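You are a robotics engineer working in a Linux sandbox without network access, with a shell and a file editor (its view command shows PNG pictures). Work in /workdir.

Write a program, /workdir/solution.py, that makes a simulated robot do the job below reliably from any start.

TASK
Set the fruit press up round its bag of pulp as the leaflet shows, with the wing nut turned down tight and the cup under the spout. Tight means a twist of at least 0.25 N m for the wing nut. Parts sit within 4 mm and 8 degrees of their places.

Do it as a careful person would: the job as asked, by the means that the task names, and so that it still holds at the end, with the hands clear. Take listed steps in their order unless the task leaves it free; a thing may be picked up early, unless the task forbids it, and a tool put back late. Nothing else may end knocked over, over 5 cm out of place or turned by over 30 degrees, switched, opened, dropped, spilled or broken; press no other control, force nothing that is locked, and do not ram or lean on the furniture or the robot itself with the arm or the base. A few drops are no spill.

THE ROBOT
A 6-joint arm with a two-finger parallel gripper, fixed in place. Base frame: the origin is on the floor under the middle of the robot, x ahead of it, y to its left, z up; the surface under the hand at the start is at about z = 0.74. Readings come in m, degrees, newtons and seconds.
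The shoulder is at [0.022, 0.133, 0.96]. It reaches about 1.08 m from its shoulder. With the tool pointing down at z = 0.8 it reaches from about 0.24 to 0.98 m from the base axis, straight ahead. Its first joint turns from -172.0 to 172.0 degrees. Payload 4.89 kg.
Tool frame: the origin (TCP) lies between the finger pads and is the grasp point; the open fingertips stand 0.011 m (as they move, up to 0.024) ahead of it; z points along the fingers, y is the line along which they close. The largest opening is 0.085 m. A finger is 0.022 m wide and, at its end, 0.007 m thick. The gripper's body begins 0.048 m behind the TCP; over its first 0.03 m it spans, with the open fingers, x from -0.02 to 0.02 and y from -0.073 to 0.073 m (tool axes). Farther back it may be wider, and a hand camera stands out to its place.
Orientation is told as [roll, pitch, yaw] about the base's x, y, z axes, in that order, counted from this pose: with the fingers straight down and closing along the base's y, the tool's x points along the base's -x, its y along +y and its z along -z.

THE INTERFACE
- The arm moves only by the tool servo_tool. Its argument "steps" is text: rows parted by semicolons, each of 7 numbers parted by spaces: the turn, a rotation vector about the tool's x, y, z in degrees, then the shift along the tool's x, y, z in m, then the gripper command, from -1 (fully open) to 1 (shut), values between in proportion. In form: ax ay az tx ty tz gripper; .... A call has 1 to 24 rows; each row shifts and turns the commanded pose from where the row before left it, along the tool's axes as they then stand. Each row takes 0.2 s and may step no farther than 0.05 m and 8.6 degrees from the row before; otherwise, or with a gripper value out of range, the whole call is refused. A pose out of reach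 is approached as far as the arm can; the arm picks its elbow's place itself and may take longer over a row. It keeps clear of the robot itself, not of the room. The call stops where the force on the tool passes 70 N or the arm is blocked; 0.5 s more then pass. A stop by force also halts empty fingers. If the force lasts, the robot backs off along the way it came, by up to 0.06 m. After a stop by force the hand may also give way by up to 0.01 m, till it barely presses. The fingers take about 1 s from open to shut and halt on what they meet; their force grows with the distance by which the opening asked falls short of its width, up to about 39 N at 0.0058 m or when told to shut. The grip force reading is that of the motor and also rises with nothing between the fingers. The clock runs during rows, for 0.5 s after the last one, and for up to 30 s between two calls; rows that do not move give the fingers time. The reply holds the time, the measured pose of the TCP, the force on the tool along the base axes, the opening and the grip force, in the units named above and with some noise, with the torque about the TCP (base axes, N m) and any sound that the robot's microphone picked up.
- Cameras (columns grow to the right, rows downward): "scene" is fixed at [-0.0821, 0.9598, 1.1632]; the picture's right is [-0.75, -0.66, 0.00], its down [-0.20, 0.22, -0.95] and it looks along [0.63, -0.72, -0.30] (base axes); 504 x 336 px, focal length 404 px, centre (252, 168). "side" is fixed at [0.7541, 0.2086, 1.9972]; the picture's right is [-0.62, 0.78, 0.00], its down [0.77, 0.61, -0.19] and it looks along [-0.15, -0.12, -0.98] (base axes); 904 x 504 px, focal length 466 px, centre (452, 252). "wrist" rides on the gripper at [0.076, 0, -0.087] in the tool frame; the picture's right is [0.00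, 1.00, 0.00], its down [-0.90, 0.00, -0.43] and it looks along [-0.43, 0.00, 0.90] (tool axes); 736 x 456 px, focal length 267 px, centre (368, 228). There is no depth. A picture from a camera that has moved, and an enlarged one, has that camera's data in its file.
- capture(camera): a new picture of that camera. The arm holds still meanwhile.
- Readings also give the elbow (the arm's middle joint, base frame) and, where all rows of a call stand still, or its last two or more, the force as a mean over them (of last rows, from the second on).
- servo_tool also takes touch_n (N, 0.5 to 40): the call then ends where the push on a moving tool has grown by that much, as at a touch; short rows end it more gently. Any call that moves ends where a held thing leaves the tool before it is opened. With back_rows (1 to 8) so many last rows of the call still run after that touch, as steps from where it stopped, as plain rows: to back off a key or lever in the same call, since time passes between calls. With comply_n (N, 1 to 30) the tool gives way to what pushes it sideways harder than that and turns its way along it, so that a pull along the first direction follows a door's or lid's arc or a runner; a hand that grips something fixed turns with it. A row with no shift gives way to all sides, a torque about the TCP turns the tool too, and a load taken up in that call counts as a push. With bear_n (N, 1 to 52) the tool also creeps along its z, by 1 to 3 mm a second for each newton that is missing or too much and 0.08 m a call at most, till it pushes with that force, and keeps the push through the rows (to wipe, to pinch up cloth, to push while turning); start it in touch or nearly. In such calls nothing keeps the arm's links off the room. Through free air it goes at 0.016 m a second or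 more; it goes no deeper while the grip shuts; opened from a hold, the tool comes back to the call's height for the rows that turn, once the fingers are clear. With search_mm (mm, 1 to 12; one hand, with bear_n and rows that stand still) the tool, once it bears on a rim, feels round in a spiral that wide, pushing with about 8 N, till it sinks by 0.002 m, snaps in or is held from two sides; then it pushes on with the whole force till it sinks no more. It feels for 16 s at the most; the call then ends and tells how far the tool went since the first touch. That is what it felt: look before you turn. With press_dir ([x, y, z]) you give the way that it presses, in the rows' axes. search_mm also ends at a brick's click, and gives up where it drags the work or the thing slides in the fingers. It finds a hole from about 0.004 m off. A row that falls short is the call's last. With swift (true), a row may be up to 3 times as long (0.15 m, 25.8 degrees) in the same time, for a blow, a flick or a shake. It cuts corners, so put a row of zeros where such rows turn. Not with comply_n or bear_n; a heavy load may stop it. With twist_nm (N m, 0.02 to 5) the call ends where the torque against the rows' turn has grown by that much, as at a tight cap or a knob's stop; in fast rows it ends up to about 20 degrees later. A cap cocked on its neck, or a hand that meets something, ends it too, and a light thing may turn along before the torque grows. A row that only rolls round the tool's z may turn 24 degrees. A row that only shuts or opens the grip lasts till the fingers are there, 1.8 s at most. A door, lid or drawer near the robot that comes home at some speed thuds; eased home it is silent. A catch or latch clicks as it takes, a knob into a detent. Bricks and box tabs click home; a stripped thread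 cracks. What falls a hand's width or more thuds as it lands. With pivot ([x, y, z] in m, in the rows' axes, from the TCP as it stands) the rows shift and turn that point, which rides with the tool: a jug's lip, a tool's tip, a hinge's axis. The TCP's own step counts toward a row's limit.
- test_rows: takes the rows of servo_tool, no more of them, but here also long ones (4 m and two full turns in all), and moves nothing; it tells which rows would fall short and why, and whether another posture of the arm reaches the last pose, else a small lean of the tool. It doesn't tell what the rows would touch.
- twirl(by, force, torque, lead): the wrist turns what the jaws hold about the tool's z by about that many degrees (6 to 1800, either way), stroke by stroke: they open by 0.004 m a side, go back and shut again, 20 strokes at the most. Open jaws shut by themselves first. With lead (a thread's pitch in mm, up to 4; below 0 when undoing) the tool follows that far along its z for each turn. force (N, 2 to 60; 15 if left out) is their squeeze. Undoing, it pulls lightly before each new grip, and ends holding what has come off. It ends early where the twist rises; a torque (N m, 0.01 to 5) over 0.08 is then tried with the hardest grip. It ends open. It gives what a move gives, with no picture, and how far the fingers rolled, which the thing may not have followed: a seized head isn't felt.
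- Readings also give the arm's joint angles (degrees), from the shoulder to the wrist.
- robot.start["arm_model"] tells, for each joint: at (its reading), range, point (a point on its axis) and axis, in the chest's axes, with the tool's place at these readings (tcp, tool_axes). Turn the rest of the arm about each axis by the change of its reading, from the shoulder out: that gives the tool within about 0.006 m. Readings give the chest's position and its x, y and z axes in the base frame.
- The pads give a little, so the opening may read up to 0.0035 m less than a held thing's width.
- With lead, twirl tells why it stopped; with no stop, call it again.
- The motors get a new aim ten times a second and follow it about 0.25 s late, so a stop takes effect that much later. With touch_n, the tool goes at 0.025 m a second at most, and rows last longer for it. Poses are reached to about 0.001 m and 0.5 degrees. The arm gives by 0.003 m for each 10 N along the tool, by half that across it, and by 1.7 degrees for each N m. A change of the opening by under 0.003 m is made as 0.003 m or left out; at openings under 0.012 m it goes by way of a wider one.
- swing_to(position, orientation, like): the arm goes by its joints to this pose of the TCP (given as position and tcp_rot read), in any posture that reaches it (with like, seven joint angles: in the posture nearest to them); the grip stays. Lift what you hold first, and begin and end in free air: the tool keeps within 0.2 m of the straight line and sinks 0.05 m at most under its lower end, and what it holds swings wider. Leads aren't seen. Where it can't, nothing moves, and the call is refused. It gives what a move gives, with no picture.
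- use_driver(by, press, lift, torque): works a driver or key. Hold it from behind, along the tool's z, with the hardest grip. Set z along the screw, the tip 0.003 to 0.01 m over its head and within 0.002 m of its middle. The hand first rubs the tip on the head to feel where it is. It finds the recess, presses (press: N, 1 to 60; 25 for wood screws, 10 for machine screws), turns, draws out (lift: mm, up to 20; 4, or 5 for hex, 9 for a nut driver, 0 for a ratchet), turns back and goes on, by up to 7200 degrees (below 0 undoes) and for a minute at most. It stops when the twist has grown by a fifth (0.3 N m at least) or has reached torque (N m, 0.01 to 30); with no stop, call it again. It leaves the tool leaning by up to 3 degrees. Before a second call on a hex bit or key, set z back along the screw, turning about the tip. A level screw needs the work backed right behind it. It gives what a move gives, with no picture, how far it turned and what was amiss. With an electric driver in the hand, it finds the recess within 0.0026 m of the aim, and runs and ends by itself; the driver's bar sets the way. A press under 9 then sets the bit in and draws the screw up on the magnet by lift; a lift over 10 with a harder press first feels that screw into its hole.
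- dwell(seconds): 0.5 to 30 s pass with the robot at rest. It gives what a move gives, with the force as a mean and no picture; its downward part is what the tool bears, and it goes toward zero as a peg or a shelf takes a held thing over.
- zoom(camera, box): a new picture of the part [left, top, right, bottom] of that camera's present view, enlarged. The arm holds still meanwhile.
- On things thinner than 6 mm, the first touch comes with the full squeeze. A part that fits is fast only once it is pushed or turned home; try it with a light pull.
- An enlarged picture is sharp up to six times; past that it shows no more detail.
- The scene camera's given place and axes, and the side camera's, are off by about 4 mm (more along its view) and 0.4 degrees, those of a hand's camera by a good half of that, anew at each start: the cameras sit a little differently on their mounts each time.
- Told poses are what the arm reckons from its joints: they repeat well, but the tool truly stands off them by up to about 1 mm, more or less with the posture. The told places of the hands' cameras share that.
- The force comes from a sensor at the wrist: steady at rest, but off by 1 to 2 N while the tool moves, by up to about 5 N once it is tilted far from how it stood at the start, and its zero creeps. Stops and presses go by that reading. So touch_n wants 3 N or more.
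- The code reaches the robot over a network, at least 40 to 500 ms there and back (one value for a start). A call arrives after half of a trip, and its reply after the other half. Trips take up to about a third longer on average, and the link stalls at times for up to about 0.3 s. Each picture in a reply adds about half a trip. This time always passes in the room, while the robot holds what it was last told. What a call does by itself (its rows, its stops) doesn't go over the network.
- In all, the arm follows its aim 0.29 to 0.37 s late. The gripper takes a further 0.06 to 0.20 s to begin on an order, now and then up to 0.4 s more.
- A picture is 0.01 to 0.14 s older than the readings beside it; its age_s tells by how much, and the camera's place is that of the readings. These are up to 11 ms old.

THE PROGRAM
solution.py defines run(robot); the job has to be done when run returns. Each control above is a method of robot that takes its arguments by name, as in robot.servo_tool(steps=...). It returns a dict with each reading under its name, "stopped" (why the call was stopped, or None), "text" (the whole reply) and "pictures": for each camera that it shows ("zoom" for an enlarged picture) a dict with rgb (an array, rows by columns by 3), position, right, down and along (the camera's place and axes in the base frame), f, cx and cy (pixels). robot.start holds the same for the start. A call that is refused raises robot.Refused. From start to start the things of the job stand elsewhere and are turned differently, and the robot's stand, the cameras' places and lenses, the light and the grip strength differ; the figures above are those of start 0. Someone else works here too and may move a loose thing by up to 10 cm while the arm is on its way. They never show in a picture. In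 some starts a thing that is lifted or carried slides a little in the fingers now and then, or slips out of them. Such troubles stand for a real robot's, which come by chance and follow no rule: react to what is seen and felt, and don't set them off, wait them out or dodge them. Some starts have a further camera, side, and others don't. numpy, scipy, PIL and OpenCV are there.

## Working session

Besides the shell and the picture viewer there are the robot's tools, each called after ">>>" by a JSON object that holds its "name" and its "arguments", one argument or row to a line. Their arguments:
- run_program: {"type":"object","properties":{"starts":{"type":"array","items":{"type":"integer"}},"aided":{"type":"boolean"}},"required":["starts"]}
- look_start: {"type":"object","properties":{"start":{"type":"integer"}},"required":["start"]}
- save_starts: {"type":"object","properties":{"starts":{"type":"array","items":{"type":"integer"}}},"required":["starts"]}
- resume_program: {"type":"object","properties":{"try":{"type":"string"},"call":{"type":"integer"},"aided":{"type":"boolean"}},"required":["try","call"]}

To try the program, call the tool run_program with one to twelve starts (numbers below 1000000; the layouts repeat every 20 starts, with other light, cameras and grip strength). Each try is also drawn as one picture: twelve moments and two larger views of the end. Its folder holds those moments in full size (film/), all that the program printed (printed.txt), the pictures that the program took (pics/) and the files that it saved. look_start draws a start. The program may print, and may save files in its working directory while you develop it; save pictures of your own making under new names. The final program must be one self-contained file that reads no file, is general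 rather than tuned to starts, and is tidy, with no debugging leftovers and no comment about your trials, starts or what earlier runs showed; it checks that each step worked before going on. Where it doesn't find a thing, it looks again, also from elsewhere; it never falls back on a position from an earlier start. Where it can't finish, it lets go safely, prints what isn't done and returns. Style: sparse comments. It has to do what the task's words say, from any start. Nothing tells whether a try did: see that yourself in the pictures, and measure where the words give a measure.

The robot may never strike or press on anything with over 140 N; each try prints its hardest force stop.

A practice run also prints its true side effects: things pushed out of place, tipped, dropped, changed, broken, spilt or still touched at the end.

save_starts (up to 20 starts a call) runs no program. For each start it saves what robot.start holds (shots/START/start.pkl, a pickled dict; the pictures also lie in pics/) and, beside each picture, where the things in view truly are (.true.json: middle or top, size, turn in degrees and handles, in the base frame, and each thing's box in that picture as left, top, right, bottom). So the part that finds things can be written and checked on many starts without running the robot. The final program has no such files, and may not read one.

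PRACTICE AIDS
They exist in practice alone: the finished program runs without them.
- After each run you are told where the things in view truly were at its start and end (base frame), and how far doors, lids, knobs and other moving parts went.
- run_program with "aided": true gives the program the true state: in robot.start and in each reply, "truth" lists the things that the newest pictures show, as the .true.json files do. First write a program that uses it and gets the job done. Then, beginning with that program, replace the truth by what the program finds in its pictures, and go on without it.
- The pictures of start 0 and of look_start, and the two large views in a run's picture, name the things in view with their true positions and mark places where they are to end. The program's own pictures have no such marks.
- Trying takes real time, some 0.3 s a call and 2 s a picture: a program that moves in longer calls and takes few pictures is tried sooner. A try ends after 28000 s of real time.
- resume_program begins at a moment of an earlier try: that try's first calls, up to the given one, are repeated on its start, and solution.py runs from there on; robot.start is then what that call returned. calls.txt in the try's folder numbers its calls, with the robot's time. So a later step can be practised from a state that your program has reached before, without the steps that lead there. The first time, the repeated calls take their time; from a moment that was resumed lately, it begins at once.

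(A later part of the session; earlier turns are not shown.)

```bash
cd /workdir; cat src/h_find.py src/j_job.py
```

```text
class Finder(Worker):
    """Finds the press and the parts."""

    COUNTS = {BASKET: 2, PLATE: 2, HOLDER: 1, BLOCK: 4, NUT: 1, DISC: 1, WASHER: 1, CUP: 1, PIN: 2}
    standing = 2

    def on_press(self, x, y, z=0.0):
        return apply(self.press.pose, (x, y, z))

    @property
    def back(self):
        return bearing(-self.press.pose[:3, 0])

    def over_board(self, points, margin=0.0):
        x, y, _ = apply(inv(self.press.pose), points).T
        return (np.abs(x - 0.0441) < 0.1477 + margin) & (np.abs(y) < 0.1077 + margin)

    def of_kind(self, kind):
        return [t for t in self.things if t.kind is kind]

    def surroundings(self):
        return Room(self.others(*self.of_kind(LEAFLET)), [])

    def loose(self):
        return [t for t in self.things if t.kind in self.COUNTS and not t.step]

    def find_press(self):
        first = 0.7 * bearing(self.arm.tool[:3, 3])
        floor = grid(shift(z=TABLE), (-0.6, 1.1), (-1.1, 1.1), PRESS.grain)
        for yaw in first + np.array([0, -40, 40, -80, 80]):
            if not self.go_see(apply(turn(EZ, yaw), (0.6, 0, TABLE)), 0.68, yaw, 20):
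                continue
            for merit, T in detect([self.look()], PRESS, floor, [], 1):
                if merit > 0.2 and self.measure_press(T):
                    return
        raise Trouble("the press wasn't found")

    def measure_press(self, guess):
        """Looks at the press from above at three turns of the wrist."""
        self.things = [Thing(PRESS, guess)]
        middle, yaw = guess[:3, 3], bearing(guess[:3, 3])
        around = middle + [(x, y, z) for x in (-0.16, 0.16) for y in (-0.16, 0.16) for z in (0, 0.06)]
        views = []
        for turned in (-115, 0, 115):
            self.travel(upright(middle + 0.34 * EZ, yaw + turned))
            views.append(self.look(around))
        found = detect(views, PRESS, grid(guess, (-0.06, 0.06), (-0.06, 0.06), PRESS.grain), [], 1)
        self.things = []
        guesses = [T @ shift(x, y) for _, T in [*found, (0, guess)] for x in (-0.006, 0, 0.006) for y in (-0.006, 0, 0.006)]
        support, T, lens = max((calibrate(views, PRESS.mesh, T, self.lens) for T in guesses), key=lambda c: c[0])
        if support < 0.65:
            return False
        self.lens = lens
        self.press = Thing(PRESS, spot(*T[:3, 3], bearing(T[:3, 0])))
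        self.things = [self.press]
        beside = grid(T, (-0.12, 0.16), (-0.22, 0.22), 0.008)
        logs = np.vstack([np.log(v.sample(v.smooth[None], 0, beside[v.sees(beside, self.bodies())]) + 6) for v in views])
        self.grey = np.median(logs[np.ptp(logs - np.median(logs, 0), axis=1) < 0.15], 0)
        return True

    def find_leaflet(self):
        self.go_see(self.on_press(-0.15, 0, 0.1), 0.6, self.back, 35)
        places = grid(self.press.pose, (-0.6, 0.2), (-0.7, 0.7), LEAFLET.grain)
        found = detect([self.look()], LEAFLET, places, self.bodies(), 1)
        self.things += [Thing(LEAFLET, T) for merit, T in found if merit > 0.12]

    def missing(self):
        return [kind for kind, count in self.COUNTS.items() if len(self.of_kind(kind)) < count]

    def holes(self):
        return [holder.pose @ spot(x, 0, 0.025, 90) for holder in self.of_kind(HOLDER) for x in (0.0218, -0.0218)]

    def in_holder(self, thing):
        return thing.kind is PIN and any(norm((hole - thing.pose)[:3, 3]) < 0.004 for hole in self.holes())

    def add(self, kind, T, views):
        self.things.append(Thing(kind, T))
        if kind is HOLDER:
            holes = sorted(self.holes(), key=lambda hole: -PIN.weigh(views, hole, self.bodies(), 0.002)[0])
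            self.things += [Thing(PIN, hole) for hole in holes[:self.standing]]

    def forget(self, thing):
        pins = [t for t in self.things if thing.kind is HOLDER and self.in_holder(t)]
        self.standing = len(pins) if thing.kind is HOLDER else self.standing
        self.things = self.others(thing, *pins)

    def view_of(self, point, distance, yaw, lean, reach=0.26):
        self.go_see(point, distance, yaw, lean)
        flat = grid(pose(point, self.press.pose[:3, :3]), (-reach, reach), (-reach, reach), reach / 3)
        return self.look(flat)

    def gather(self, views):
        """Adds the upright parts that show in the views and are still missing."""
        for kind in self.missing():
            if kind is not PIN:
                places = grid(self.press.pose, (-0.35, 0.28), (-0.68, 0.68), kind.grain)
                for merit, T in detect(views, kind, places, self.bodies(), self.COUNTS[kind] - len(self.of_kind(kind))):
                    free = np.mean(self.surroundings().tree.query(apply(T, kind.cloud))[0] < 0.003) < 0.05
                    if merit > 0.48 and free and not self.over_board(apply(T, kind.mesh.middle), 0.005):
                        self.add(kind, T, views)

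    def survey(self):
        """Looks over both halves of the table, then closer wherever something may hide."""
        for side in (1, -1):
            outward = bearing(side * self.press.pose[:3, 1])
            self.gather([self.view_of(self.on_press(0.05, side * 0.33), 0.55, self.back, 15),
                         self.view_of(self.on_press(0, side * 0.3), 0.55, outward, 15)])
        for x, y in [(x, side * y) for y in (0.25, 0.47) for side in (-1, 1) for x in (0.14, -0.14)] + [(0.16, 0)]:
            if self.missing():
                self.gather([self.view_of(self.on_press(x, y), 0.4, self.back, 0)])
        points = apply(inv(self.press.pose), np.vstack([apply(t.pose, t.kind.mesh.points) for t in self.things]))
        for way in (-EX, EY, -EY):
            normal = self.press.pose[:3, :3] @ way
            self.bounds.append((normal, normal @ self.press.pose[:3, 3] + max((points @ way).max() + 0.1, 0.4)))


class Seeker(Finder):
    """Finds parts that have been moved or have fallen."""

    def perches(self, point, reach, step):
        """Spots round a point where a thing may lie: on the table, or on top of what stands there."""
        spots = grid(shift(*point[:2], TABLE), (-reach, reach), (-reach, reach), step)
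        spots = spots[apply(inv(self.press.pose), spots)[:, 0] < 0.27]
        cloud = self.surroundings().points
        for p, near in zip(spots, cKDTree(cloud[:, :2]).query_ball_point(spots[:, :2], 0.004)):
            p[2] = cloud[near, 2].max(initial=TABLE)
        return spots

    def footing(self, kind, T, room):
        """1 if a thing could rest at T; less if it would float, sink in or stand askew on its own."""
        if overlaps(kind, T, [t.pose for t in self.of_kind(kind)]):
            return 0.0
        points = apply(T, kind.cloud)
        height = points[:, 2].min() - TABLE
        propped = max(ramp(height, 0.002, 0.006), ramp(kind.nearest_rest(T)[0], 10, 20))
        return 1 - 0.5 * max(propped * max(0.1, ramp(room.load(points), 0.003, 0.007)), ramp(-height, 0.002, 0.006))

    def locate(self, views, kind, places, guesses):
        """Poses of a thing that may lie any way up or lean on something, as (merit, pose), the best first."""
        others, room = self.bodies(), self.surroundings()

        def ranked(fits):
            return sorted(((merit * self.footing(kind, T, room), T) for merit, T in fits), key=merit_of, reverse=True)

        guesses = guesses + [T for view in views for _, T in rummage(view, kind, places, others)]
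        rough = ranked(kind.weigh(views, T, others, 0.008, 12) for T in guesses)
        return ranked(kind.judge(views, T, others, 0.006, 12) for _, T in rough[:6])

    def flattened(self, views, kind, T):
        """The pose fitted anew as lying on the table, if it is near that."""
        tilt, k, T = kind.nearest_rest(T)
        up, middle, rest = T[2, :3], pose(kind.mesh.middle), kind.rests[k][0]
        level = T @ middle @ turn(unit(np.cross(rest[2, :3], up)), tilt) @ inv(middle)
        height = apply(level, kind.mesh.points)[:, 2].min() - TABLE
        flat = tilt < 4 and abs(height) < 0.002
        return kind.weigh(views, raised(level, -height), self.bodies(), 0.002)[1] if flat else T

    def recover(self, kind, views, point):
        """Looks closely at what might be a missing thing in the views; True if one is found."""
        guesses = [self.press.pose @ step.target for step in STEPS if step.kind is kind] + self.holes() * (kind is PIN)
        visited = []
        for merit, T in self.locate(views, kind, self.perches(point, 0.3, kind.grain), guesses):
            middle, size = apply(T, kind.mesh.middle), kind.mesh.radius
            if merit < 0.15 or any(norm(middle - p) < 0.03 for p in visited):
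                continue
            visited.append(middle)
            close = [self.view_of(middle, 0.2 + size, self.back + a, 25, 0.03 + size) for a in (0, 120, -120)]
            merit, T = self.locate(close, kind, self.perches(middle, 0.02 + size / 2, kind.grain / 2), [T])[0]
            if merit > 0.5:
                self.add(kind, self.flattened(close, kind, T), close)
                return True
        return False

    def review(self, views):
        """Forgets the loose things that the views ought to show but don't."""
        for thing in [t for t in self.loose() if not self.in_holder(t)]:
            points, others = apply(thing.pose, thing.kind.skin), self.bodies(thing)
            showing = [view for view in views if view.sees(points, others).mean() > 0.6]
            if showing:
                merit, T = thing.kind.judge(showing, thing.pose, others, 0.004)
                if merit < 0.45 or gap(T, thing.pose)[0] > 0.004:
                    self.forget(thing)

    def look_round(self, point, wanted):
        """Looks about a point from three sides, and on over the table till none of the wanted kind is missing."""
        beyond = [self.on_press(x, y) for x in (0.08, -0.15) for y in (0, 0.25, -0.25, 0.5, -0.5)]
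        for p in [np.r_[point[:2], TABLE], *sorted(beyond, key=lambda p: norm(p - point))]:
            views = [self.view_of(p, 0.45, self.back + turned, 12) for turned in (0, 110, -110)]
            self.review(views)
            for kind in self.COUNTS:
                while kind in self.missing() and self.recover(kind, views, p):
                    pass
            if wanted not in self.missing():
                return


# ---------------------------------------------------------------- the wing nut

PITCH, TIGHT, WING_PLAY = 0.002, 0.65, 60


class Screwer(Handler):
    def clockwise(self, nut, degrees, stride, sink=0.0):
        axis, turns = pose(nut.pose[:3, 3]), np.linspace(0, degrees, 1 + int(np.ceil(degrees / stride)))
        return [axis @ spot(0, 0, -sink * a / 360, -a) @ inv(axis) @ self.arm.tool for a in [*turns[1:], degrees, degrees]]

    def sight_nut(self, nut):
        """Measures the nut's height and turn on the spindle."""
        view = self.look(self.points_of(nut, *self.of_kind(BASKET)))
        middle = (*self.sight_press(view)[:2, 3], nut.pose[2, 3])
        best = (0.0, nut.pose)
        for turned, dz in [(0, 0)] + [(a, dz) for dz in (0, 0.006, -0.006) for a in range(0, 180, 15)]:
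            if best[0] < 0.7:
                guess = raised(spot(*middle, bearing(nut.pose[:3, 0]) + turned), dz)
                T, support = fit([view], NUT.mesh, guess, slack(SAME, (1, 1, 2), (0.5, 0.5, 8)), self.bodies(nut), 0.005)
                best = max(best, (support * NUT.colour([view], T, self.bodies(nut)), T), key=lambda b: b[0])
        if best[0] < 0.4:
            raise Trouble("the wing nut isn't seen on the spindle")
        nut.pose = spot(*best[1][:3, 3], bearing(best[1][:3, 0]))

    def straddle(self, nut, width):
        """Brings the open fingers down beside the hub, with the wrist wound back."""
        arm, self.grasp = self.arm, grasps_for(NUT)[0]

        def goal():
            poses = [nut.pose @ twin @ self.grasp.pose for twin in ENDS]
            return min(poses, key=lambda T: np.inf if arm.solve(T) is None else (arm.solve(T)[5] + 160) % 360)

        arm.command = jaw_command(width)
        for _ in range(2):
            self.travel(raised(goal(), 0.04))
            self.sight_nut(nut)
            if gap(arm.tool, goal())[1] < 10:
                return self.move(line(arm.tool, goal(), 0.005) + [goal()], touch_n=6)
        raise Trouble("the fingers don't get beside the wing nut")

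    def turn_hub(self, nut):
        """One stroke with the hub in the fingers; True if the nut ran freely."""
        arm = self.arm
        free = arm.follow(self.clockwise(nut, max(120 - arm.joints[5], 2), 7.5, 1.5 * PITCH), twist_nm=0.15)
        nut.pose = arm.tool @ self.grip
        return free

    def push_wings(self, nut):
        """One stroke with the open fingers on the wings, since the pads would slip on the hub; True if tight."""
        arm = self.arm
        rest, start, tight = arm.moment[2], arm.joints[5], False
        for _ in range(int((160 - start) / 6)):
            arm.follow(self.clockwise(nut, 6, 2), twist_nm=2 * TIGHT)
            tight = arm.moment[2] - rest > TIGHT
            if tight:
                break
        nut.pose = nut.pose @ turn(EZ, -max(arm.joints[5] - start - WING_PLAY, 0))
        self.withdraw(arm.tool @ turn(EZ, -20))
        return tight

    def screw_down(self, nut, step):
        """Runs the nut down by its hub and tightens it; True if it is tight on the washer."""
        seat, bears, troubles = (self.press.pose @ step.target)[2, 3], False, 0
        for _ in range(30):
            try:
                self.straddle(nut, 0.06 if bears else grasps_for(NUT)[0].width + WIDE)
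                height = nut.pose[2, 3] - seat
                tight = bears and height < 0.004 and self.push_wings(nut)
                if not bears:
                    self.arm.jaws(0)
                    self.held, self.grip = nut, inv(self.arm.tool) @ nut.pose
                    bears = not self.turn_hub(nut) or height < -0.002
                bears = bears and height < 0.004
                self.release()
                if tight:
                    return True
            except Trouble:
                self.release()
                troubles += 1
                if troubles > 3:
                    break
        return False


# ---------------------------------------------------------------- the job

PATIENCE = 3


class Job(Screwer):
    def __init__(self, robot):
        super().__init__(robot)
        self.shunned = []

    def undone(self):
        return [step for step in STEPS if all(t.step is not step for t in self.things)]

    def let_go(self):
        """Backs out the way it came and puts down what is still held."""
        arm = self.arm
        for _ in range(3):
            arm.follow([arm.tool] * 3)
            if self.held and not self.holding():
                self.held.pose = arm.tool @ self.grip
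                self.forget(self.held)
                self.held = None
            while self.trail:
                arm.follow(line(arm.tool, self.trail.pop(), 0.005), touch_n=12)
            if not self.held:
                return arm.jaws(max(arm.width + EASED, 0.06))
            with suppress(Trouble):
                return self.put_down()
        self.set_down()

    def set_down(self):
        """Lowers the held thing onto whatever is under it and lets go."""
        arm, thing = self.arm, self.held
        arm.follow(line(arm.tool, raised(arm.tool, TABLE - self.lowest(arm.tool)), 0.005), touch_n=4)
        self.release()
        self.forget(thing)

    def check_press(self):
        """Looks whether the cup and the newest layers are still in their places."""
        placed = sorted((t for t in self.things if t.step), key=lambda t: STEPS.index(t.step))
        newest = [t for t in placed[1:] if t.kind is placed[-1].kind and t.kind is not NUT]
        for things, x in ((newest, 0), (placed[:1], 0.15)):
            if things and self.go_see(self.on_press(x, 0, things[0].middle[2] - TABLE), 0.36, self.back, 20):
                self.inspect(things)
        for thing in newest:
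            if any(s.kind is thing.kind and s.target[2, 3] < thing.step.target[2, 3] for s in self.undone()):
                thing.step = None

    def in_place(self, step):
        """A loose thing that lies in a step's place already, or None."""
        place = self.press.pose @ step.target
        for thing in self.loose():
            if thing.kind is step.kind:
                up = np.clip(thing.pose[2, 3] - place[2, 3], 0, step.slack) if step.kind is NUT else 0
                off, turned = thing.kind.miss(thing.pose, raised(place, up))
                if off < NEAR and turned < ASKEW:
                    return thing
        return None

    def transfer(self, step):
        """Takes one thing to a spare place or to the step's; in that case it is returned."""
        thing, goal, (grasp, taken, twin) = self.choose(step, self.shunned)
        before = thing.middle
        try:
            self.pick(thing, grasp, taken)
            self.bring(goal, twin)
            self.seat(goal, twin)
            if goal.kind is NUT:
                self.turn_hub(thing)
            self.release()
            if goal is step:
                return thing
            self.forget(thing)
        except Trouble:
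            self.let_go()
        self.look_round(thing.middle, thing.kind)
        if any(norm(t.middle - before) < 0.005 for t in self.of_kind(thing.kind)):
            self.shunned.append(grasp)
        if self.over_board(thing.middle, 0.06):
            self.check_press()
        return None

    def advance(self, step):
        """One attempt at a step."""
        if step.kind in self.missing():
            self.look_round(self.on_press(0, 0), step.kind)
        found = self.in_place(step)
        thing = found or self.transfer(step)
        if thing and step.kind is not NUT:
            thing.step = step
            if not found:
                self.inspect([t for t in self.of_kind(step.kind) if t.step and t.step.target[2, 3] == step.target[2, 3]
                              and norm(t.middle - thing.middle) < 0.1])
        elif thing and self.screw_down(thing, step):
            thing.step = step
            self.check_press()
        elif thing:
            self.forget(thing)

    def work(self):
        self.find_press()
        self.find_leaflet()
        self.survey()
        tries, troubles = Counter(), Counter()
        while self.undone():
            step = self.undone()[0]
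            tries[step] += 1
            if tries[step] > 12:
                raise Trouble(f"the {step.name} doesn't get into its place")
            try:
                self.advance(step)
            except Trouble:
                troubles[step] += 1
                if troubles[step] > PATIENCE:
                    raise
                self.let_go()
                self.shunned.clear()
                for thing in [t for t in self.loose() if t.kind is step.kind and not self.in_holder(t)]:
                    self.forget(thing)

    def stand_clear(self):
        if self.held or self.trail:
            self.let_go()
        above = self.over(self.arm.tool, 0.33)
        if above is not None and self.is_free(line(self.arm.tool, above, 0.02)[1:], Room(self.things, []), 0.001):
            self.withdraw(above)


def run(robot):
    job = Job(robot)
    try:
        job.work()
    except (Trouble, robot.Refused) as trouble:
        print(f"Stopped: {trouble}.")
    with suppress(Trouble, robot.Refused):
        job.stand_clear()
    left = ", ".join(step.name for step in job.undone())
    print(f"Not done: {left}." if left else "The press is set up, its wing nut tight and the cup under the spout.")
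```

```bash
cd /workdir; cat src/i_hand.py
```

```text
# ---------------------------------------------------------------- picking and placing

WIDE, EASED = 0.016, 0.007
NEAR, ASKEW = 0.0034, 6.5
# A block that is hemmed in can be taken askew: it rolls up on an edge as the pads close.
CANTS = [(SAME, 0.0)] + [(block_roll(a), 0.0024) for a in (17, -17)]


def awkwardness(tools, shoulder):
    """Cost of tool poses by their lean, their camera's slant, the turn of the wrist and the stretch of the arm."""
    stretch = norm(tools[..., :3, 3] - 0.26 * tools[..., :3, 2] + 0.1 * EZ - shoulder)
    lean = np.degrees(np.arccos(np.clip(-tools[..., 2, 2], -1, 1)))
    slant = np.degrees(np.arccos(np.clip(0.43 * tools[..., 2, 0] - 0.9 * tools[..., 2, 2], -1, 1)))
    wrist = wrap(np.degrees(np.arctan2(-tools[..., 0, 1], tools[..., 1, 1]) - np.arctan2(tools[..., 1, 3], tools[..., 0, 3])))
    cost = (lean / 32) ** 2 + (slant / 70) ** 2 + (wrist / 230) ** 4 + 2 * ramp(stretch, 0.85, 0.92) ** 2
    return np.where((lean > 72) | (stretch > 0.92), np.inf, cost)


def cheapest(costs, extra):
    """The index with the least cost plus extra(index), and that sum."""
    best = (None, np.inf)
    for k in np.argsort(costs):
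        if costs[k] >= best[1] - 0.1:
            break
        total = costs[k] + extra(k)
        if total < best[1]:
            best = (k, total)
    return best


def retreat(kind, T, tool, width):
    """Poses by which the open fingers get off a thing at T, steeply or along their length, and up; or none."""
    for way in (unit(tool[2, :3] * (1, 0, 1)), -EZ):
        path = [tool @ pose(d * way) for d in (0.008, 0.016, 0.03, 0.045)]
        path += [raised(path[-1], dz) for dz in (0.03, 0.07)]
        if all(hand_gap(apply(inv(U) @ T, kind.cloud), width + EASED, 0.002) > 0.001 for U in path):
            return path
    return []


class Planner(Seeker):
    """Chooses grasps and spare places."""

    def clear(self, room, tool, width, margin):
        return hand_corners(tool, width)[:, 2].min() > TABLE + 0.7 * margin and room.hand(tool, width, 0.002) >= margin

    def crowding(self, room, stops, margin):
        """Cost of passing through (tool pose, opening) stops; infinite where one isn't possible."""
        least, joints, bent = 0.008, None, 0.0
        if not all(self.clear(room, *stop, margin) for stop in stops):
            return np.inf
        for tool, _ in (stops[0], *stops[3:]):
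            joints = self.arm.solve(tool, joints)
            if joints is None or room.links(self.arm.links(joints)) < 0.01:
                return np.inf
            bent = max(bent, ramp(abs(joints[5]), 155, 172))
        for tool, width in stops:
            least = room.hand(raised(tool, 0.006), width, least)
        return 2 * ramp(least, 0.008, 0.0015) ** 2 + bent

    def taking(self, room, T, grasp, margin=0.0017):
        """Crowding as a thing at T is gripped."""
        tool, width = T @ grasp.pose, grasp.width
        path = self.clear(room, tool, width, margin) and retreat(grasp.kind, T, tool, width)
        if not path:
            return np.inf
        return self.crowding(room, [(tool, width)] + [(U, width + WIDE) for U in (tool, *path[1::2])], margin)

    def leaving(self, room, step, twin, grasp, grip, margin=0.0017):
        """Crowding as a thing with that pose in the hand is brought to a step's place and let go."""
        target, local, width = self.press.pose @ step.target, twin @ inv(grip), grasp.width
        tool = target @ local
        path = self.clear(room, tool, width + EASED, margin) and retreat(grasp.kind, target @ twin, tool, width)
        if not path:
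            return np.inf
        stops = [(tool, width + EASED), (tool, width), (path[1], width + EASED), (path[3], width + EASED)]
        return self.crowding(room, stops + [(target @ offset @ local, width) for offset in step.way[::-1]], margin)

    def plan(self, thing, step, shunned):
        """The best (grasp, twin to pick it as, twin to place it as), or None."""
        options = [g for g in grasps_for(thing.kind) if g not in shunned and (g.cost < ROUGH or not step.kind)]
        tools = np.array([g.pose for g in options])[:, None]
        cants = CANTS if thing.kind is BLOCK else [(SAME, 0)]
        sources = np.array([inv(thing.pose) @ raised(thing.pose, dz) @ T @ twin
                            for T, dz in cants for twin in thing.kind.twins])
        picks = awkwardness(thing.pose @ sources @ tools, self.arm.shoulder)
        picks += np.repeat([1.5 * (dz > 0) for _, dz in cants], len(thing.kind.twins))
        places = awkwardness(self.press.pose @ step.target @ step.twins @ tools, self.arm.shoulder)
        room, chosen = Room(self.others(thing), self.bounds), {}

        def extra(k):
            grasp = options[k]
            if not grasp.fits:
                return np.inf
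            i, picking = cheapest(picks[k], lambda n: self.taking(room, thing.pose @ sources[n], grasp))
            if i is None:
                return np.inf
            j, placing = cheapest(places[k], lambda n: self.leaving(room, step, step.twins[n], grasp, inv(grasp.pose)))
            if j is not None:
                chosen[k] = (grasp, sources[i], step.twins[j])
            return picking + placing - picks[k].min() - places[k].min()

        k, _ = cheapest(np.array([g.cost for g in options]) + picks.min(1) + places.min(1), extra)
        return chosen.get(k)

    def spare_spots(self, thing):
        """Two free spots on the table."""
        spots = np.vstack([grid(self.press.pose, (-0.14, 0.12), ys, 0.02) for ys in ((-0.48, -0.2), (0.2, 0.48))])
        taken = np.vstack([apply(t.pose, t.kind.cloud[::4]) for t in self.others(thing)])
        free = cKDTree(taken[:, :2]).query(spots[:, :2])[0] - thing.kind.mesh.radius
        costs = 4 * ramp(free, 0.1, 0) + norm(spots - thing.middle) + 3 * ramp(abs(norm(spots[:, :2]) - 0.6), 0.08, 0.4)
        costs[free < 0.012] = np.inf
        best = []
        while len(best) < 2 and np.isfinite(costs.min()):
            best.append(spots[costs.argmin()])
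            costs[norm(spots - best[-1]) < 0.1] = np.inf
        return best

    def spare_steps(self, thing, lays, step=None):
        """Ways to put a thing on the table; with a step, only such as bring it nearer to that."""
        spots = apply(inv(self.press.pose), np.reshape(self.spare_spots(thing), (-1, 3))) * (1, 1, 0)
        for (lay, upright_then), p in product(lays, spots):
            turns = [yaw @ lay for yaw in SPUN[::2]]
            if step and not upright_then:
                turns = [T for T in turns if self.leads_on(thing, self.press.pose @ pose(p) @ T, step)]
            if turns:
                yield Step("spare place", None, p / MM, 0, [(0, 0, 25)], [T @ twin for T in turns for twin in thing.kind.twins])

    def leads_on(self, thing, T, step):
        """Whether a thing lying at T could go to the step's place or be laid a better way."""
        before, thing.pose = thing.pose, T
        goals = chain([step], self.spare_steps(thing, thing.kind.lays(thing.kind.nearest_rest(T)[1])))
        found = step.kind is not thing.kind or any(self.plan(thing, goal, []) for goal in goals)
        thing.pose = before
        return found

    def choose(self, step, shunned):
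        """The next transfer for a step, as (thing, step, plan). What lies astray on the press goes first;
        a thing that can't go straight to the step's place goes to a spare one."""
        target = apply(self.press.pose, step.target[:3, 3])
        strays = [t for t in self.loose() if t.middle[2] > TABLE + 0.06 and self.over_board(t.middle)]
        fitting = sorted((t for t in self.loose() if t.kind is step.kind), key=lambda t: norm(t.middle - target))
        things = sorted(strays, key=lambda t: -t.middle[2]) or fitting
        direct = [(t, step) for t in things if t in fitting and len(strays) < 2]
        spares = ((t, spare) for t in things
                  for spare in self.spare_steps(t, t.kind.lays(max(2, t.kind.nearest_rest(t.pose)[1] + 1)), step))
        for thing, goal in chain(direct, spares):
            plan = self.plan(thing, goal, shunned)
            if plan:
                return thing, goal, plan
        raise Trouble(f"no {(things[0] if things else step).kind.name} is found that can be gripped")


class Handler(Planner):
    """Picks parts up and seats them."""

    def points_of(self, *things):
        return np.vstack([apply(t.pose, t.kind.mesh.points) for t in things])

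    def recheck(self, thing):
        """Looks at a resting thing again; True if it is still about there."""
        if self.in_holder(thing):
            holder = self.of_kind(HOLDER)[0]
            local = inv(holder.pose) @ thing.pose
            merit, T = HOLDER.judge([self.look(self.points_of(holder, thing))], holder.pose, self.bodies(holder), 0.004)
            if merit > 0.35:
                holder.pose, thing.pose = T, T @ local
            return merit > 0.35
        views, others = [self.look(self.points_of(thing))], self.bodies(thing)
        if thing.kind is PIN:
            T, merit = fit(views, PIN.mesh, thing.pose, lying(PIN, thing.pose, 0.7, 2), others, 0.002)
        else:
            merit, T = thing.kind.judge(views, thing.pose, others, 0.005)
        if merit > 0.4:
            thing.pose = T
        return merit > 0.4

    def hover(self, thing, grasp, twin):
        """Where the hand waits before a grasp, and where it grips."""
        goal = thing.pose @ twin @ grasp.pose
        path = retreat(thing.kind, thing.pose @ twin, goal, grasp.width)
        return path[3] if path else raised(goal, 0.045), goal

    def pick(self, thing, grasp, twin):
        arm = self.arm
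        arm.command = jaw_command(grasp.width + WIDE)
        self.travel(self.hover(thing, grasp, twin)[0])
        if not self.recheck(thing):
            self.forget(self.of_kind(HOLDER)[0] if self.in_holder(thing) else thing)
            raise Trouble(f"the {thing.kind.name} has moved")
        above, goal = self.hover(thing, grasp, twin)
        self.trail = [above]
        if arm.follow(line(arm.tool, above, 0.01) + line(above, goal, 0.004) + [goal], touch_n=5):
            if gap(arm.tool, goal)[0] > 0.0006:
                self.move([goal, goal])
        elif gap(arm.tool, goal)[0] > 0.0025:
            raise Trouble(f"the fingers don't get round the {thing.kind.name}")
        arm.jaws(0)
        if not grasp.width - 0.0045 < arm.width < grasp.width + 0.004:
            arm.jaws(grasp.width + WIDE)
            self.forget(thing)
            raise Trouble(f"the {thing.kind.name} isn't in the fingers")
        self.held, self.grasp, self.trail = thing, grasp, []
        self.grip = inv(arm.tool) @ thing.pose @ twin
        self.grip[1, 3] = inv(grasp.pose)[1, 3]
        self.lift()

    def lift(self):
        """Raises the held thing, first drawing it out if it lies under the tray or the spout."""
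        points = apply(inv(self.press.pose) @ self.held.pose, self.held.kind.cloud)
        outward = unit(points.mean(0) * (1, 1, 0))
        for distance in np.arange(0, 0.2, 0.005):
            x, y, z = (points + distance * outward).T
            if z.min() > 0.05 or not np.any((np.hypot(x, y) < 0.1) | ((np.abs(x - 0.1) < 0.046) & (np.abs(y) < 0.016))):
                break
        if distance:
            low = raised(self.arm.tool, 0.003)
            self.move([low] + line(low, pose(self.press.pose[:3, :3] @ outward * distance) @ low, 0.005), touch_n=10)
        self.move(line(self.arm.tool, raised(self.arm.tool, 0.03), 0.008))

    def sight_load(self, view):
        thing, pads = self.held, self.arm.tool @ self.grasp.pads
        merit, thing.pose = track(view, thing.kind, thing.pose, pads, self.bodies(thing))
        self.grip = inv(self.arm.tool) @ thing.pose
        return merit

    def sight_press(self, view):
        """The press as it appears from this posture of the arm."""
        stiffness = slack(SAME, (1.2, 1.2, 0.6), (0.05, 0.05, 0.2))
        return fit([view], PRESS.mesh, self.press.pose, stiffness, self.bodies(self.press), 0.003)[0]

    def sight_place(self, view, step):
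        """Where the held thing belongs; the second basket half, pins and plates go by what stands already."""
        if step.kind is None:
            return self.press.pose @ step.target
        place = self.sight_press(view) @ step.target
        if step.kind is BASKET:
            aside = sum((inv(self.press.pose @ step.target) @ t.pose)[1, 3] for t in self.of_kind(BASKET) if t.step)
            return place @ shift(y=np.clip(aside, -0.0015, 0.0015))
        if step.kind not in (PIN, PLATE):
            return place
        halves = [inv(place) @ fit([view], BASKET.mesh, t.pose, lying(BASKET, t.pose, 1.5, 1), self.bodies(t), 0.003)[0]
                  for t in self.of_kind(BASKET)]
        if step.kind is PLATE:
            wall = max(halves, key=lambda T: T[0, 0])
            return place @ shift(*np.clip(0.5 * wall[:2, 3] + (0.0004, 0), -0.001, 0.001))
        eyes = [min(apply(T, [(0.011, 0.0836, 0), (0.011, -0.0836, 0)]), key=lambda p: abs(p[1])) for T in halves]
        return place @ spot(*np.mean(eyes, 0)[:2], 0, wrap(bearing(eyes[0] - eyes[1]), 180) / 2)

    def sight(self, step):
        """Sees the held thing and its place in one picture."""
        self.held.pose = self.arm.tool @ self.grip
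        near = apply(self.press.pose @ step.target, [(x, y, -0.02) for x in (-0.1, 0.1) for y in (-0.1, 0.1)])
        view = self.look(np.vstack([near, self.points_of(self.held), self.on_press(0, 0, 0.07) if step.kind else near]))
        self.sight_load(view)
        return self.sight_place(view, step)

    def lower(self, entry, goal):
        """Goes straight down over `entry`, and over to the goal just above it; how far above it something is felt."""
        drop = self.arm.tool[2, 3] - goal[2, 3]
        heights = [drop]
        while heights[-1] > -0.007:
            heights.append(heights[-1] - (0.004 if 0.008 < heights[-1] < drop - 0.012 else 0.0014))
        aside = (entry - goal)[:3, 3] * (1, 1, 0)
        self.arm.follow([pose(h * EZ + aside * ramp(h, 0.003, 0.007)) @ goal for h in heights[1:]], touch_n=4)
        if not self.holding():
            raise Trouble(f"the {self.held.kind.name} left the fingers")
        return self.arm.tool[2, 3] - goal[2, 3]

    def aim(self, step, twin):
        """The held thing's place as seen from here, provided that the hand can still put it there."""
        place = self.sight(step)
        room = Room(self.others(self.held), self.bounds)
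        if np.isinf(self.leaving(room, step, twin, self.grasp, self.grip, 0.0002)):
            raise Trouble(f"the {self.held.kind.name} has slid too far")
        return place

    def bring(self, step, twin):
        """Carries the held thing along the step's way, up to the last point over its place."""
        self.travel(self.press.pose @ step.target @ step.way[0] @ twin @ inv(self.grip))
        for offset in step.way[1:]:
            self.trail.append(self.arm.tool)
            goal = self.aim(step, twin) @ offset @ twin @ inv(self.grip)
            self.move(line(self.arm.tool, goal, 0.004) + [goal], touch_n=5)

    def seat(self, step, twin):
        """Lowers the held thing home; where it catches, it is eased up and tried a little aside."""
        arm = self.arm
        self.trail.append(arm.tool)
        for x, y in [(0, 0), (0, 0), (-1, 0), (1, 0), (0, 1), (0, -1), (-1, 1), (1, -1), (1, 1), (-1, -1)]:
            place = self.aim(step, twin) @ shift(1.3 * MM * x, 1.3 * MM * y)
            entry, goal = (place @ offset @ twin @ inv(self.grip) for offset in (step.way[-1], SAME))
            entry = raised(entry, arm.tool[2, 3] - entry[2, 3])
            self.move(line(arm.tool, entry, 0.003) + [entry], touch_n=5)
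            if self.lower(entry, goal) < step.slack:
                return
            self.move([raised(arm.tool, 0.005)] * 2)
        raise Trouble(f"the {step.name} doesn't go home")

    def release(self):
        arm, thing, path = self.arm, self.held, []
        if thing:
            thing.pose = arm.tool @ self.grip
            path = retreat(thing.kind, thing.pose, arm.tool, self.grasp.width)
            arm.jaws(self.grasp.width + EASED)
        self.held, self.trail = None, []
        self.withdraw(path[3] if path else raised(arm.tool, 0.045))

    def put_down(self):
        """Lays the held thing on a spare place, as nearly upright as the grip allows."""
        room, local, kind = Room(self.others(self.held), self.bounds), inv(self.grip), self.held.kind
        for spare in self.spare_steps(self.held, [*kind.lays(), (kind.rests[0][0], True)]):
            costs = awkwardness(self.press.pose @ spare.target @ spare.twins @ local, self.arm.shoulder)
            k, _ = cheapest(costs, lambda n: self.leaving(room, spare, spare.twins[n], self.grasp, self.grip, 0.0005))
            if k is not None:
                self.bring(spare, spare.twins[k])
                self.seat(spare, spare.twins[k])
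                return self.release()
        raise Trouble(f"there is no place for the {self.held.kind.name}")

    def misfit(self, view, thing):
        """How far (m, degrees) a placed thing is seen to be off, taken to rest level, and how surely."""
        kind, press = thing.kind, self.sight_press(view)
        place = press @ thing.step.target
        off = inv(place) @ thing.pose
        guess = place @ (turn(EZ, bearing(off[:3, 0])) if kind.spins else min(kind.twins, key=lambda t: gap(off, t)[1]))
        guess[:2, 3] += (thing.middle - apply(guess, kind.mesh.middle))[:2]
        T, support = fit([view], kind.mesh, guess, lying(kind, guess, 3, 4), self.bodies(thing), 0.004)
        if support > 0.5:
            thing.pose = self.press.pose @ inv(press) @ T
        return *kind.miss(T, place), support

    def inspect(self, things):
        """Looks at placed things; those that aren't seen in their places are looked for anew."""
        view = self.look(np.vstack([self.points_of(*things), self.points_of(self.press)[::40]]))
        for thing in things:
            if view.sees(apply(thing.pose, thing.kind.skin), self.bodies(thing)).mean() > 0.2:
                off, turned, support = self.misfit(view, thing)
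                if off > NEAR or turned > ASKEW or support < 0.4:
                    self.forget(thing)
```

```bash
cd /workdir; cat tools/x_trace.py tools/x_drop.py tools/relocate.py tools/ev.sh tools/ed.py tools/build.py tools/calls.py; ls runs
```

```text
import pickle,time,traceback
LOG=[]; HOOKS=[]
def log(*a): LOG.append(' '.join(str(x) for x in a))
def mm(v,d=1): return np.round(np.asarray(v,float)*1000,d).tolist()
def dd(A,B):
    d=inv(A)@B; return f'{mm(d[:3,3])}{np.round(np.degrees(untwist(d)[3:]),1).tolist()}'.replace(' ','')
class Rec:
    def __init__(s,r): s.r=r; s.start=r.start; s.Refused=r.Refused; s.n=0; s.calls=[]; s.truth=None; s.job=None
    def __getattr__(s,name):
        def f(**k):
            s.n+=1; r=getattr(s.r,name)(**k); s.truth=r.get('truth') or s.truth
            s.calls.append((name,k,{a:b for a,b in r.items() if a!='pictures'}))
            if name=='test_rows' and 'row' in str(r.get('would fall short')): log('   ',s.n,'TEST',r['text'][:200])
            if name in('servo_tool','dwell'):
                extra={a:b for a,b in k.items() if a!='steps'}; snd=[f'{a}={b}' for a,b in r.items() if 'sound' in a or 'heard' in a]
                if (r['stopped'] and 'force on the tool changed' not in r['stopped']) or snd: log('   ',s.n,f"t{r['clock']:.0f}",extra,'STOP' ,str(r['stopped'])[11:60],'z',mm(r['position'][2]-.74),'F',r['force'],'M',r['moment'],'w',mm(r['width']),*snd)
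            return r
        return f
def traced(job,rec):
    def wrapm(name,after):
        old=getattr(job,name,None)
        if old is None: return
        def f(*a,**k):
            pre=dict(grip=job.grip,t=time.time(),poses={t:t.pose for t in job.things})
            try: r=old(*a,**k)
            except Trouble as e:
                if not getattr(e,'logged',0): log('  !',rec.n,name,type(e).__name__,str(e)[:120]); e.logged=1
                raise
            m=after(r,pre,*a,**k)
            if m: log(' ',rec.n,name,m)
            return r
        setattr(job,name,f)
    def off(t):
        c=[x for x in rec.truth or [] if t.kind.name in x['name']]
        if not c: return ''
        x=min(c,key=lambda x:norm(x['centre']-t.middle)); return f'T{mm(x["centre"]-t.middle,0)}tilt{x["tilt"]}'.replace(' ','')
    def plan(r,pre,thing,step,*a,**k):
        target=job.press.pose@step.target
        if job.__dict__.get('ahead'): return
        if r is None: return f'none {step.name} {time.time()-pre["t"]:.1f}s'
        g,i,j=r[:3]; A,B=thing.pose@i@g.pose,target@j@g.pose
        return f'{"SPARE "*(step.kind is None)}w{mm(g.width)} at{mm((g.pose@g.pads)[:3,3],0)} bite{mm(lead(g.width)-g.pads[2,3])} lean {angle(A[:3,2],-EZ):.0f}/{angle(B[:3,2],-EZ):.0f} {time.time()-pre["t"]:.1f}s'
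    wrapm('plan',plan); lo=job.leads_on
    def leads(*a):
        job.ahead=1; r=lo(*a); job.ahead=0; return r
    job.leads_on=leads
    wrapm('recheck',lambda r,pre,t,*a,**k:f'{r} {dd(pre["poses"][t],t.pose)}')
    wrapm('pick',lambda r,pre,*a,**k:f'w{mm(job.arm.width)} F{job.arm.force.tolist()}')
    wrapm('sight_load',lambda r,pre,*a,**k:f'{r:.2f} {dd(job.grasp.pads@SAME,job.grip@job.grasp.pose@job.grasp.pads)} {off(job.held)}')
    wrapm('sight_place',lambda r,pre,v,st,*a,**k:dd(job.press.pose@st.target,r))
    wrapm('lower',lambda r,pre,*a,**k:mm(r))
    wrapm('misfit',lambda r,pre,v,t,*a,**k:f'{t.kind.name[:6]} {mm(r[0])} {r[1]:.1f} {r[2]:.2f} at{mm(apply(inv(job.press.pose),t.middle))} {off(t)}')
    wrapm('push_wings',lambda r,pre,n,*a,**k:f'{r} M{max(c[2]["moment"][2] for c in rec.calls[-4:])}')
    wrapm('review',lambda r,pre,*a,**k:(lambda g:g and f'gone {g}')([t.kind.name for t in pre["poses"] if t not in job.things]))
    wrapm('straddle',lambda r,pre,n,*a,**k:f'nut{mm(apply(inv(job.press.pose),n.pose[:3,3]))} w{mm(job.arm.width)} j{job.arm.joints[5]}')
    wrapm('survey',lambda r,pre,*a,**k:f'missing {[k.name for k in job.missing()]} lens {dd(pose((0.076,0,-0.087),(turn(EY,-25.5)@turn(EZ,90))[:3,:3]),job.lens)} press {mm(job.press.pose[:3,3])} {job.back:.1f} leaf {len(job.of_kind(LEAFLET))}')
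    for name in ('travel','move','bring','withdraw','sight_nut','release','seat','pick','lower','put_down','choose','aim'): wrapm(name,lambda *a,**k:None)
    old=job.advance
    def do(step,*a,**k): log('==',rec.n,step.name); return old(step,*a,**k)
    job.advance=do
    def desc(kind,T): r=kind.nearest_rest(T); return f'{mm(apply(inv(job.press.pose)@T,kind.mesh.middle),0)}r{r[1]}+{r[0]:.0f}'.replace(' ','').replace('.0','')
    wrapm('locate',lambda r,pre,v,kind,*a,**k:f'{kind.name[:9]} '+' '.join(f'{m:.2f}{desc(kind,T)}' for m,T in r[:1]+[x for x in r[1:] if gap(x[1],r[0][1])[0]>.004][:2])+f' {time.time()-pre["t"]:.0f}s')
    wrapm('recover',lambda r,pre,kind,*a,**k:f'{r} '+(desc(kind,job.things[-1].pose)+off(job.things[-1]) if r else ''))
    wrapm('in_place',lambda r,pre,*a,**k:r and 'yes')
    look=job.look; job.shots=[]
    def lk(*a,**k):
        v=look(*a,**k); job.shots.append(dict(n=rec.n,tool=job.arm.tool,width=job.arm.width,lens=job.lens,grey=job.grey,things=[(t.kind.name,t.pose) for t in job.things],held=job.things.index(job.held) if job.held else None)); return v
    job.look=lk
def run(robot):
    rec=Rec(robot); job=Job(rec); traced(job,rec)
    for h in HOOKS: h(job,rec)
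    try: job.work(); job.stand_clear()
    except KeyboardInterrupt: log("END")
    except Exception: log(traceback.format_exc()[-900:]); print('EXC',traceback.format_exc()[-100:])
    print('troubles:',sum(' ! ' in l for l in LOG))
    open('log.txt','w').write('\n'.join(LOG)+'\n'); pickle.dump(dict(calls=rec.calls,shots=job.shots,start={k:v for k,v in robot.start.items() if k!='pictures'},things=[(t.kind.name,t.pose) for t in job.things]),open('rec.pkl','wb'))
    return job
# practice only: lets go of parts on the way, to try the recovery
def drops(job,rec):
    rng=np.random.default_rng(int(abs(np.sum(rec.start['pictures']['wrist']['rgb'][::37,::41].astype(int))))); plain=job.travel; used=set()
    def travel(goal,route=None):
        left=job.undone()
        if not job.held or job.held.kind.name not in DROP or left[0] in used or rng.random()>DROP[job.held.kind.name]:
            if job.held: used.add(left[0])
            return plain(goal,route)
        used.add(left[0]); arm=job.arm; across,down=job.route(goal) or job.route(goal,.05); path=across+down; job.trail=[]
        k=int(rng.integers(0,len(path)-2)); s=max(0,k-12); tail=(path[k:]+[path[-1]]*4)[:3]
        if s: arm.follow(path[:s])
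        first=[arm.tool]+path[s:k]; text='; '.join(x for x in (rows(first,arm.command),rows([first[-1]]+tail,jaw_command(arm.width+.02))) if x)
        at=apply(inv(job.press.pose)@tail[0]@job.grip,job.held.kind.mesh.points); log('  DROP',rec.n,job.held.kind.name,f'row {k}/{len(path)} at',mm(at.mean(0)[:2],0),'low',mm(at[:,2].min(),0))
        arm.read(rec.servo_tool(steps=text)); arm.jaws(arm.width+.02); arm.jaws(0); job.move([arm.tool])
    job.travel=travel; old=job.advance
    def advance(step):
        if STEPS.index(step)>=UPTO: raise KeyboardInterrupt
        return old(step)
    job.advance=advance
HOOKS.append(drops)
# relocate.py kind run[:max] ... : repeats the recorded searches for a kind
exec(open('/workdir/tools/dev.py').read())
kind=next(v for k,v in KINDS.items() if sys.argv[1] in k)
for a in sys.argv[2:]:
    run,*mx=a.split(':'); S,d=shots(run); ns=[int(l.split()[0]) for l in open(f'/workdir/runs/{run}/log.txt') if f' locate {kind.name[:9]}' in l]
    if mx: ns=[n for n in ns if str(n) in mx[0].split(',')] if ',' in mx[0] else ns[:int(mx[0])]
    for n in ns:
        ms=[m for m in sorted(S) if m<=n][-3:]; vs=[viewof(S[m]) for m in ms]; f=Seeker.__new__(Seeker); f.things=[Thing(BY[x],T) for x,T in S[ms[-1]]['things']]; f.press=f.things[0]; P=inv(f.press.pose)
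        rays=[(v.eye,unit(v.camera[:3,:3]@np.r_[(v.size/2-v.centre)/v.f,1])) for v in vs]; A=sum(np.eye(3)-np.outer(r,r) for e,r in rays); c=np.linalg.solve(A+1e-3*np.eye(3),sum((np.eye(3)-np.outer(r,r))@e for e,r in rays)+1e-3*(rays[0][0]+rays[0][1]*(rays[0][0][2]-.76)/-rays[0][1][2]))
        close=np.mean([v.f for v in vs])>700
        tr=[x for m in ms for x in d['calls'][m-1][2].get('truth') or [] if kind.name in x['name'] and all(norm(t.middle-x['centre'])>.01 for t in f.of_kind(kind))]; p=np.array(tr[-1]['centre']) if tr else None
        t0=time.time(); g=[f.press.pose@s.target for s in STEPS if s.kind is kind]+f.holes()*(kind is PIN)
        if not close: c=rays[0][0]+rays[0][1]*(rays[0][0][2]-.74)/-rays[0][1][2]
        r=f.locate(vs,kind,f.perches(c,0.02+kind.mesh.radius/2,kind.grain/2) if close else f.perches(c,.3,kind.grain),[] if close else g)
        r=r[:1]+[x for x in r[1:] if norm(x[1][:3,3]-r[0][1][:3,3])>.01][:2]
        def ds(m,T):
            mid=apply(T,kind.mesh.middle); e=999 if p is None else norm(mid-p)*1000; k=kind.nearest_rest(T)
            return f'{m:.2f}c{kind.colour(vs,T,f.bodies()):.1f}'+(f'OK{e:.0f}r{k[1]}+{k[0]:.0f}' if e<12 else str(np.round(apply(P,mid)*1000).astype(int).tolist()).replace(' ',''))
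        print(run[-7:],n,'close' if close else 'wide','T' ,p is not None and f'{norm((p-c)[:2])*1000:.0f}',*[ds(*x) for x in r],flush=True)
#!/bin/bash
# events per step: ev.sh runs...
for s in "$@"; do echo "## $s"; grep -e '==' -e '!' -e DROP -e thud -e 'left the tool' -e 'recover True' -e gone -e 'plan [wS]' -e in_place -e END -e Error /workdir/runs/$s/log.txt | grep -v -e 'Trouble the arm stopped in row [0-9]*: the held' -e 'left the fingers' | sed -E 's/\.0\b//g; s/, /,/g; s/ +/ /g; s/t[0-9]+ \{.*STOP row [0-9]+: the held thing left the tool; the command[e]?/LEFT/; s/t[0-9]+ \{.*heard=thud/thud/; s/ F \[.*//; s/Trouble //; s/ [0-9]+ recover True/ found/; s/ [0-9]+ plan (SPARE )?w/ \1w/; s/ [0-9.]+s$//; s/ [0-9]+ DROP ([0-9]+ )?[a-z ]* row/ DROP/; s/DROP [0-9]+ [a-z ]* row/DROP/' | cut -c1-90 | awk '/==/{if(ev||pe)print l; pe=ev; ev=0; l=$0; next} {l=l" |"$0; if($0!~/^ w/)ev=1} END{if(ev||pe)print l}'; done
def sub(f,a,b,n=1):
    s=open(f).read(); assert a in s,(f,a); open(f,'w').write(s.replace(a,b) if n==0 else s.replace(a,b,n))
def between(f,a,b,new):
    s=open(f).read(); i=s.index(a); j=s.index(b,i) if b else len(s); open(f,'w').write(s[:i]+new+s[j:])
import sys,glob
src=''.join(open(f).read() for f in sorted(glob.glob('/workdir/src/*.py'))).rstrip()+'\n'
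for f in sys.argv[1:]: src+='\n\n'+open(f).read()
open('/workdir/solution.py','w').write(src)
# calls.py run a b [name]
exec(open('/workdir/tools/dev.py').read())
run=sys.argv[1]; d=pickle.load(open(f'/workdir/runs/{run}/rec.pkl','rb')); P=d['things'][0][1]; f=lambda v:np.round(np.asarray(v)*1000).astype(int).tolist()
for n in range(int(sys.argv[2]),int(sys.argv[3])+1):
    name,k,r=d['calls'][n-1]
    if name=='servo_tool': print(n,f"t{r['clock']:.0f} rows{k['steps'].count(';')+1}",f(apply(inv(P),r['position'])),'F',r['force'],'M',r['moment'],'w',round(r['width']*1000,1),str(r['stopped'] or '')[11:45])
    elif r.get('truth') and len(sys.argv)>4: print(n,[(f(apply(inv(P),x['centre'])),x['tilt']) for x in r['truth'] if sys.argv[4] in x['name']])
002_start0
003_start0
004_start0
005_start13
007_start0
007_start12
007_start9
008_start12
008_start18
008_start26
008_start4
008_start5
008_start9
009_start12
009_start15
009_start18
009_start26
009_start4
009_start9
010_start0
011_start0
012_start0
013_start1
013_start12
013_start13
013_start17
013_start2
013_start3
014_start1
014_start12
014_start13
014_start17
014_start2
014_start3
015_start1
015_start10
015_start11
015_start14
015_start16
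015_start17
015_start19
015_start6
015_start7
015_start8
016_start12
016_start2
016_start3
016_start4
016_start5
016_start9
017_start100
017_start101
018_start10
018_start16
018_start40
018_start42
018_start43
018_start44
018_start45
018_start47
018_start49
018_start58
018_start6
018_start8
019_start1
019_start11
019_start2
019_start3
019_start4
019_start5
019_start7
019_start9
```

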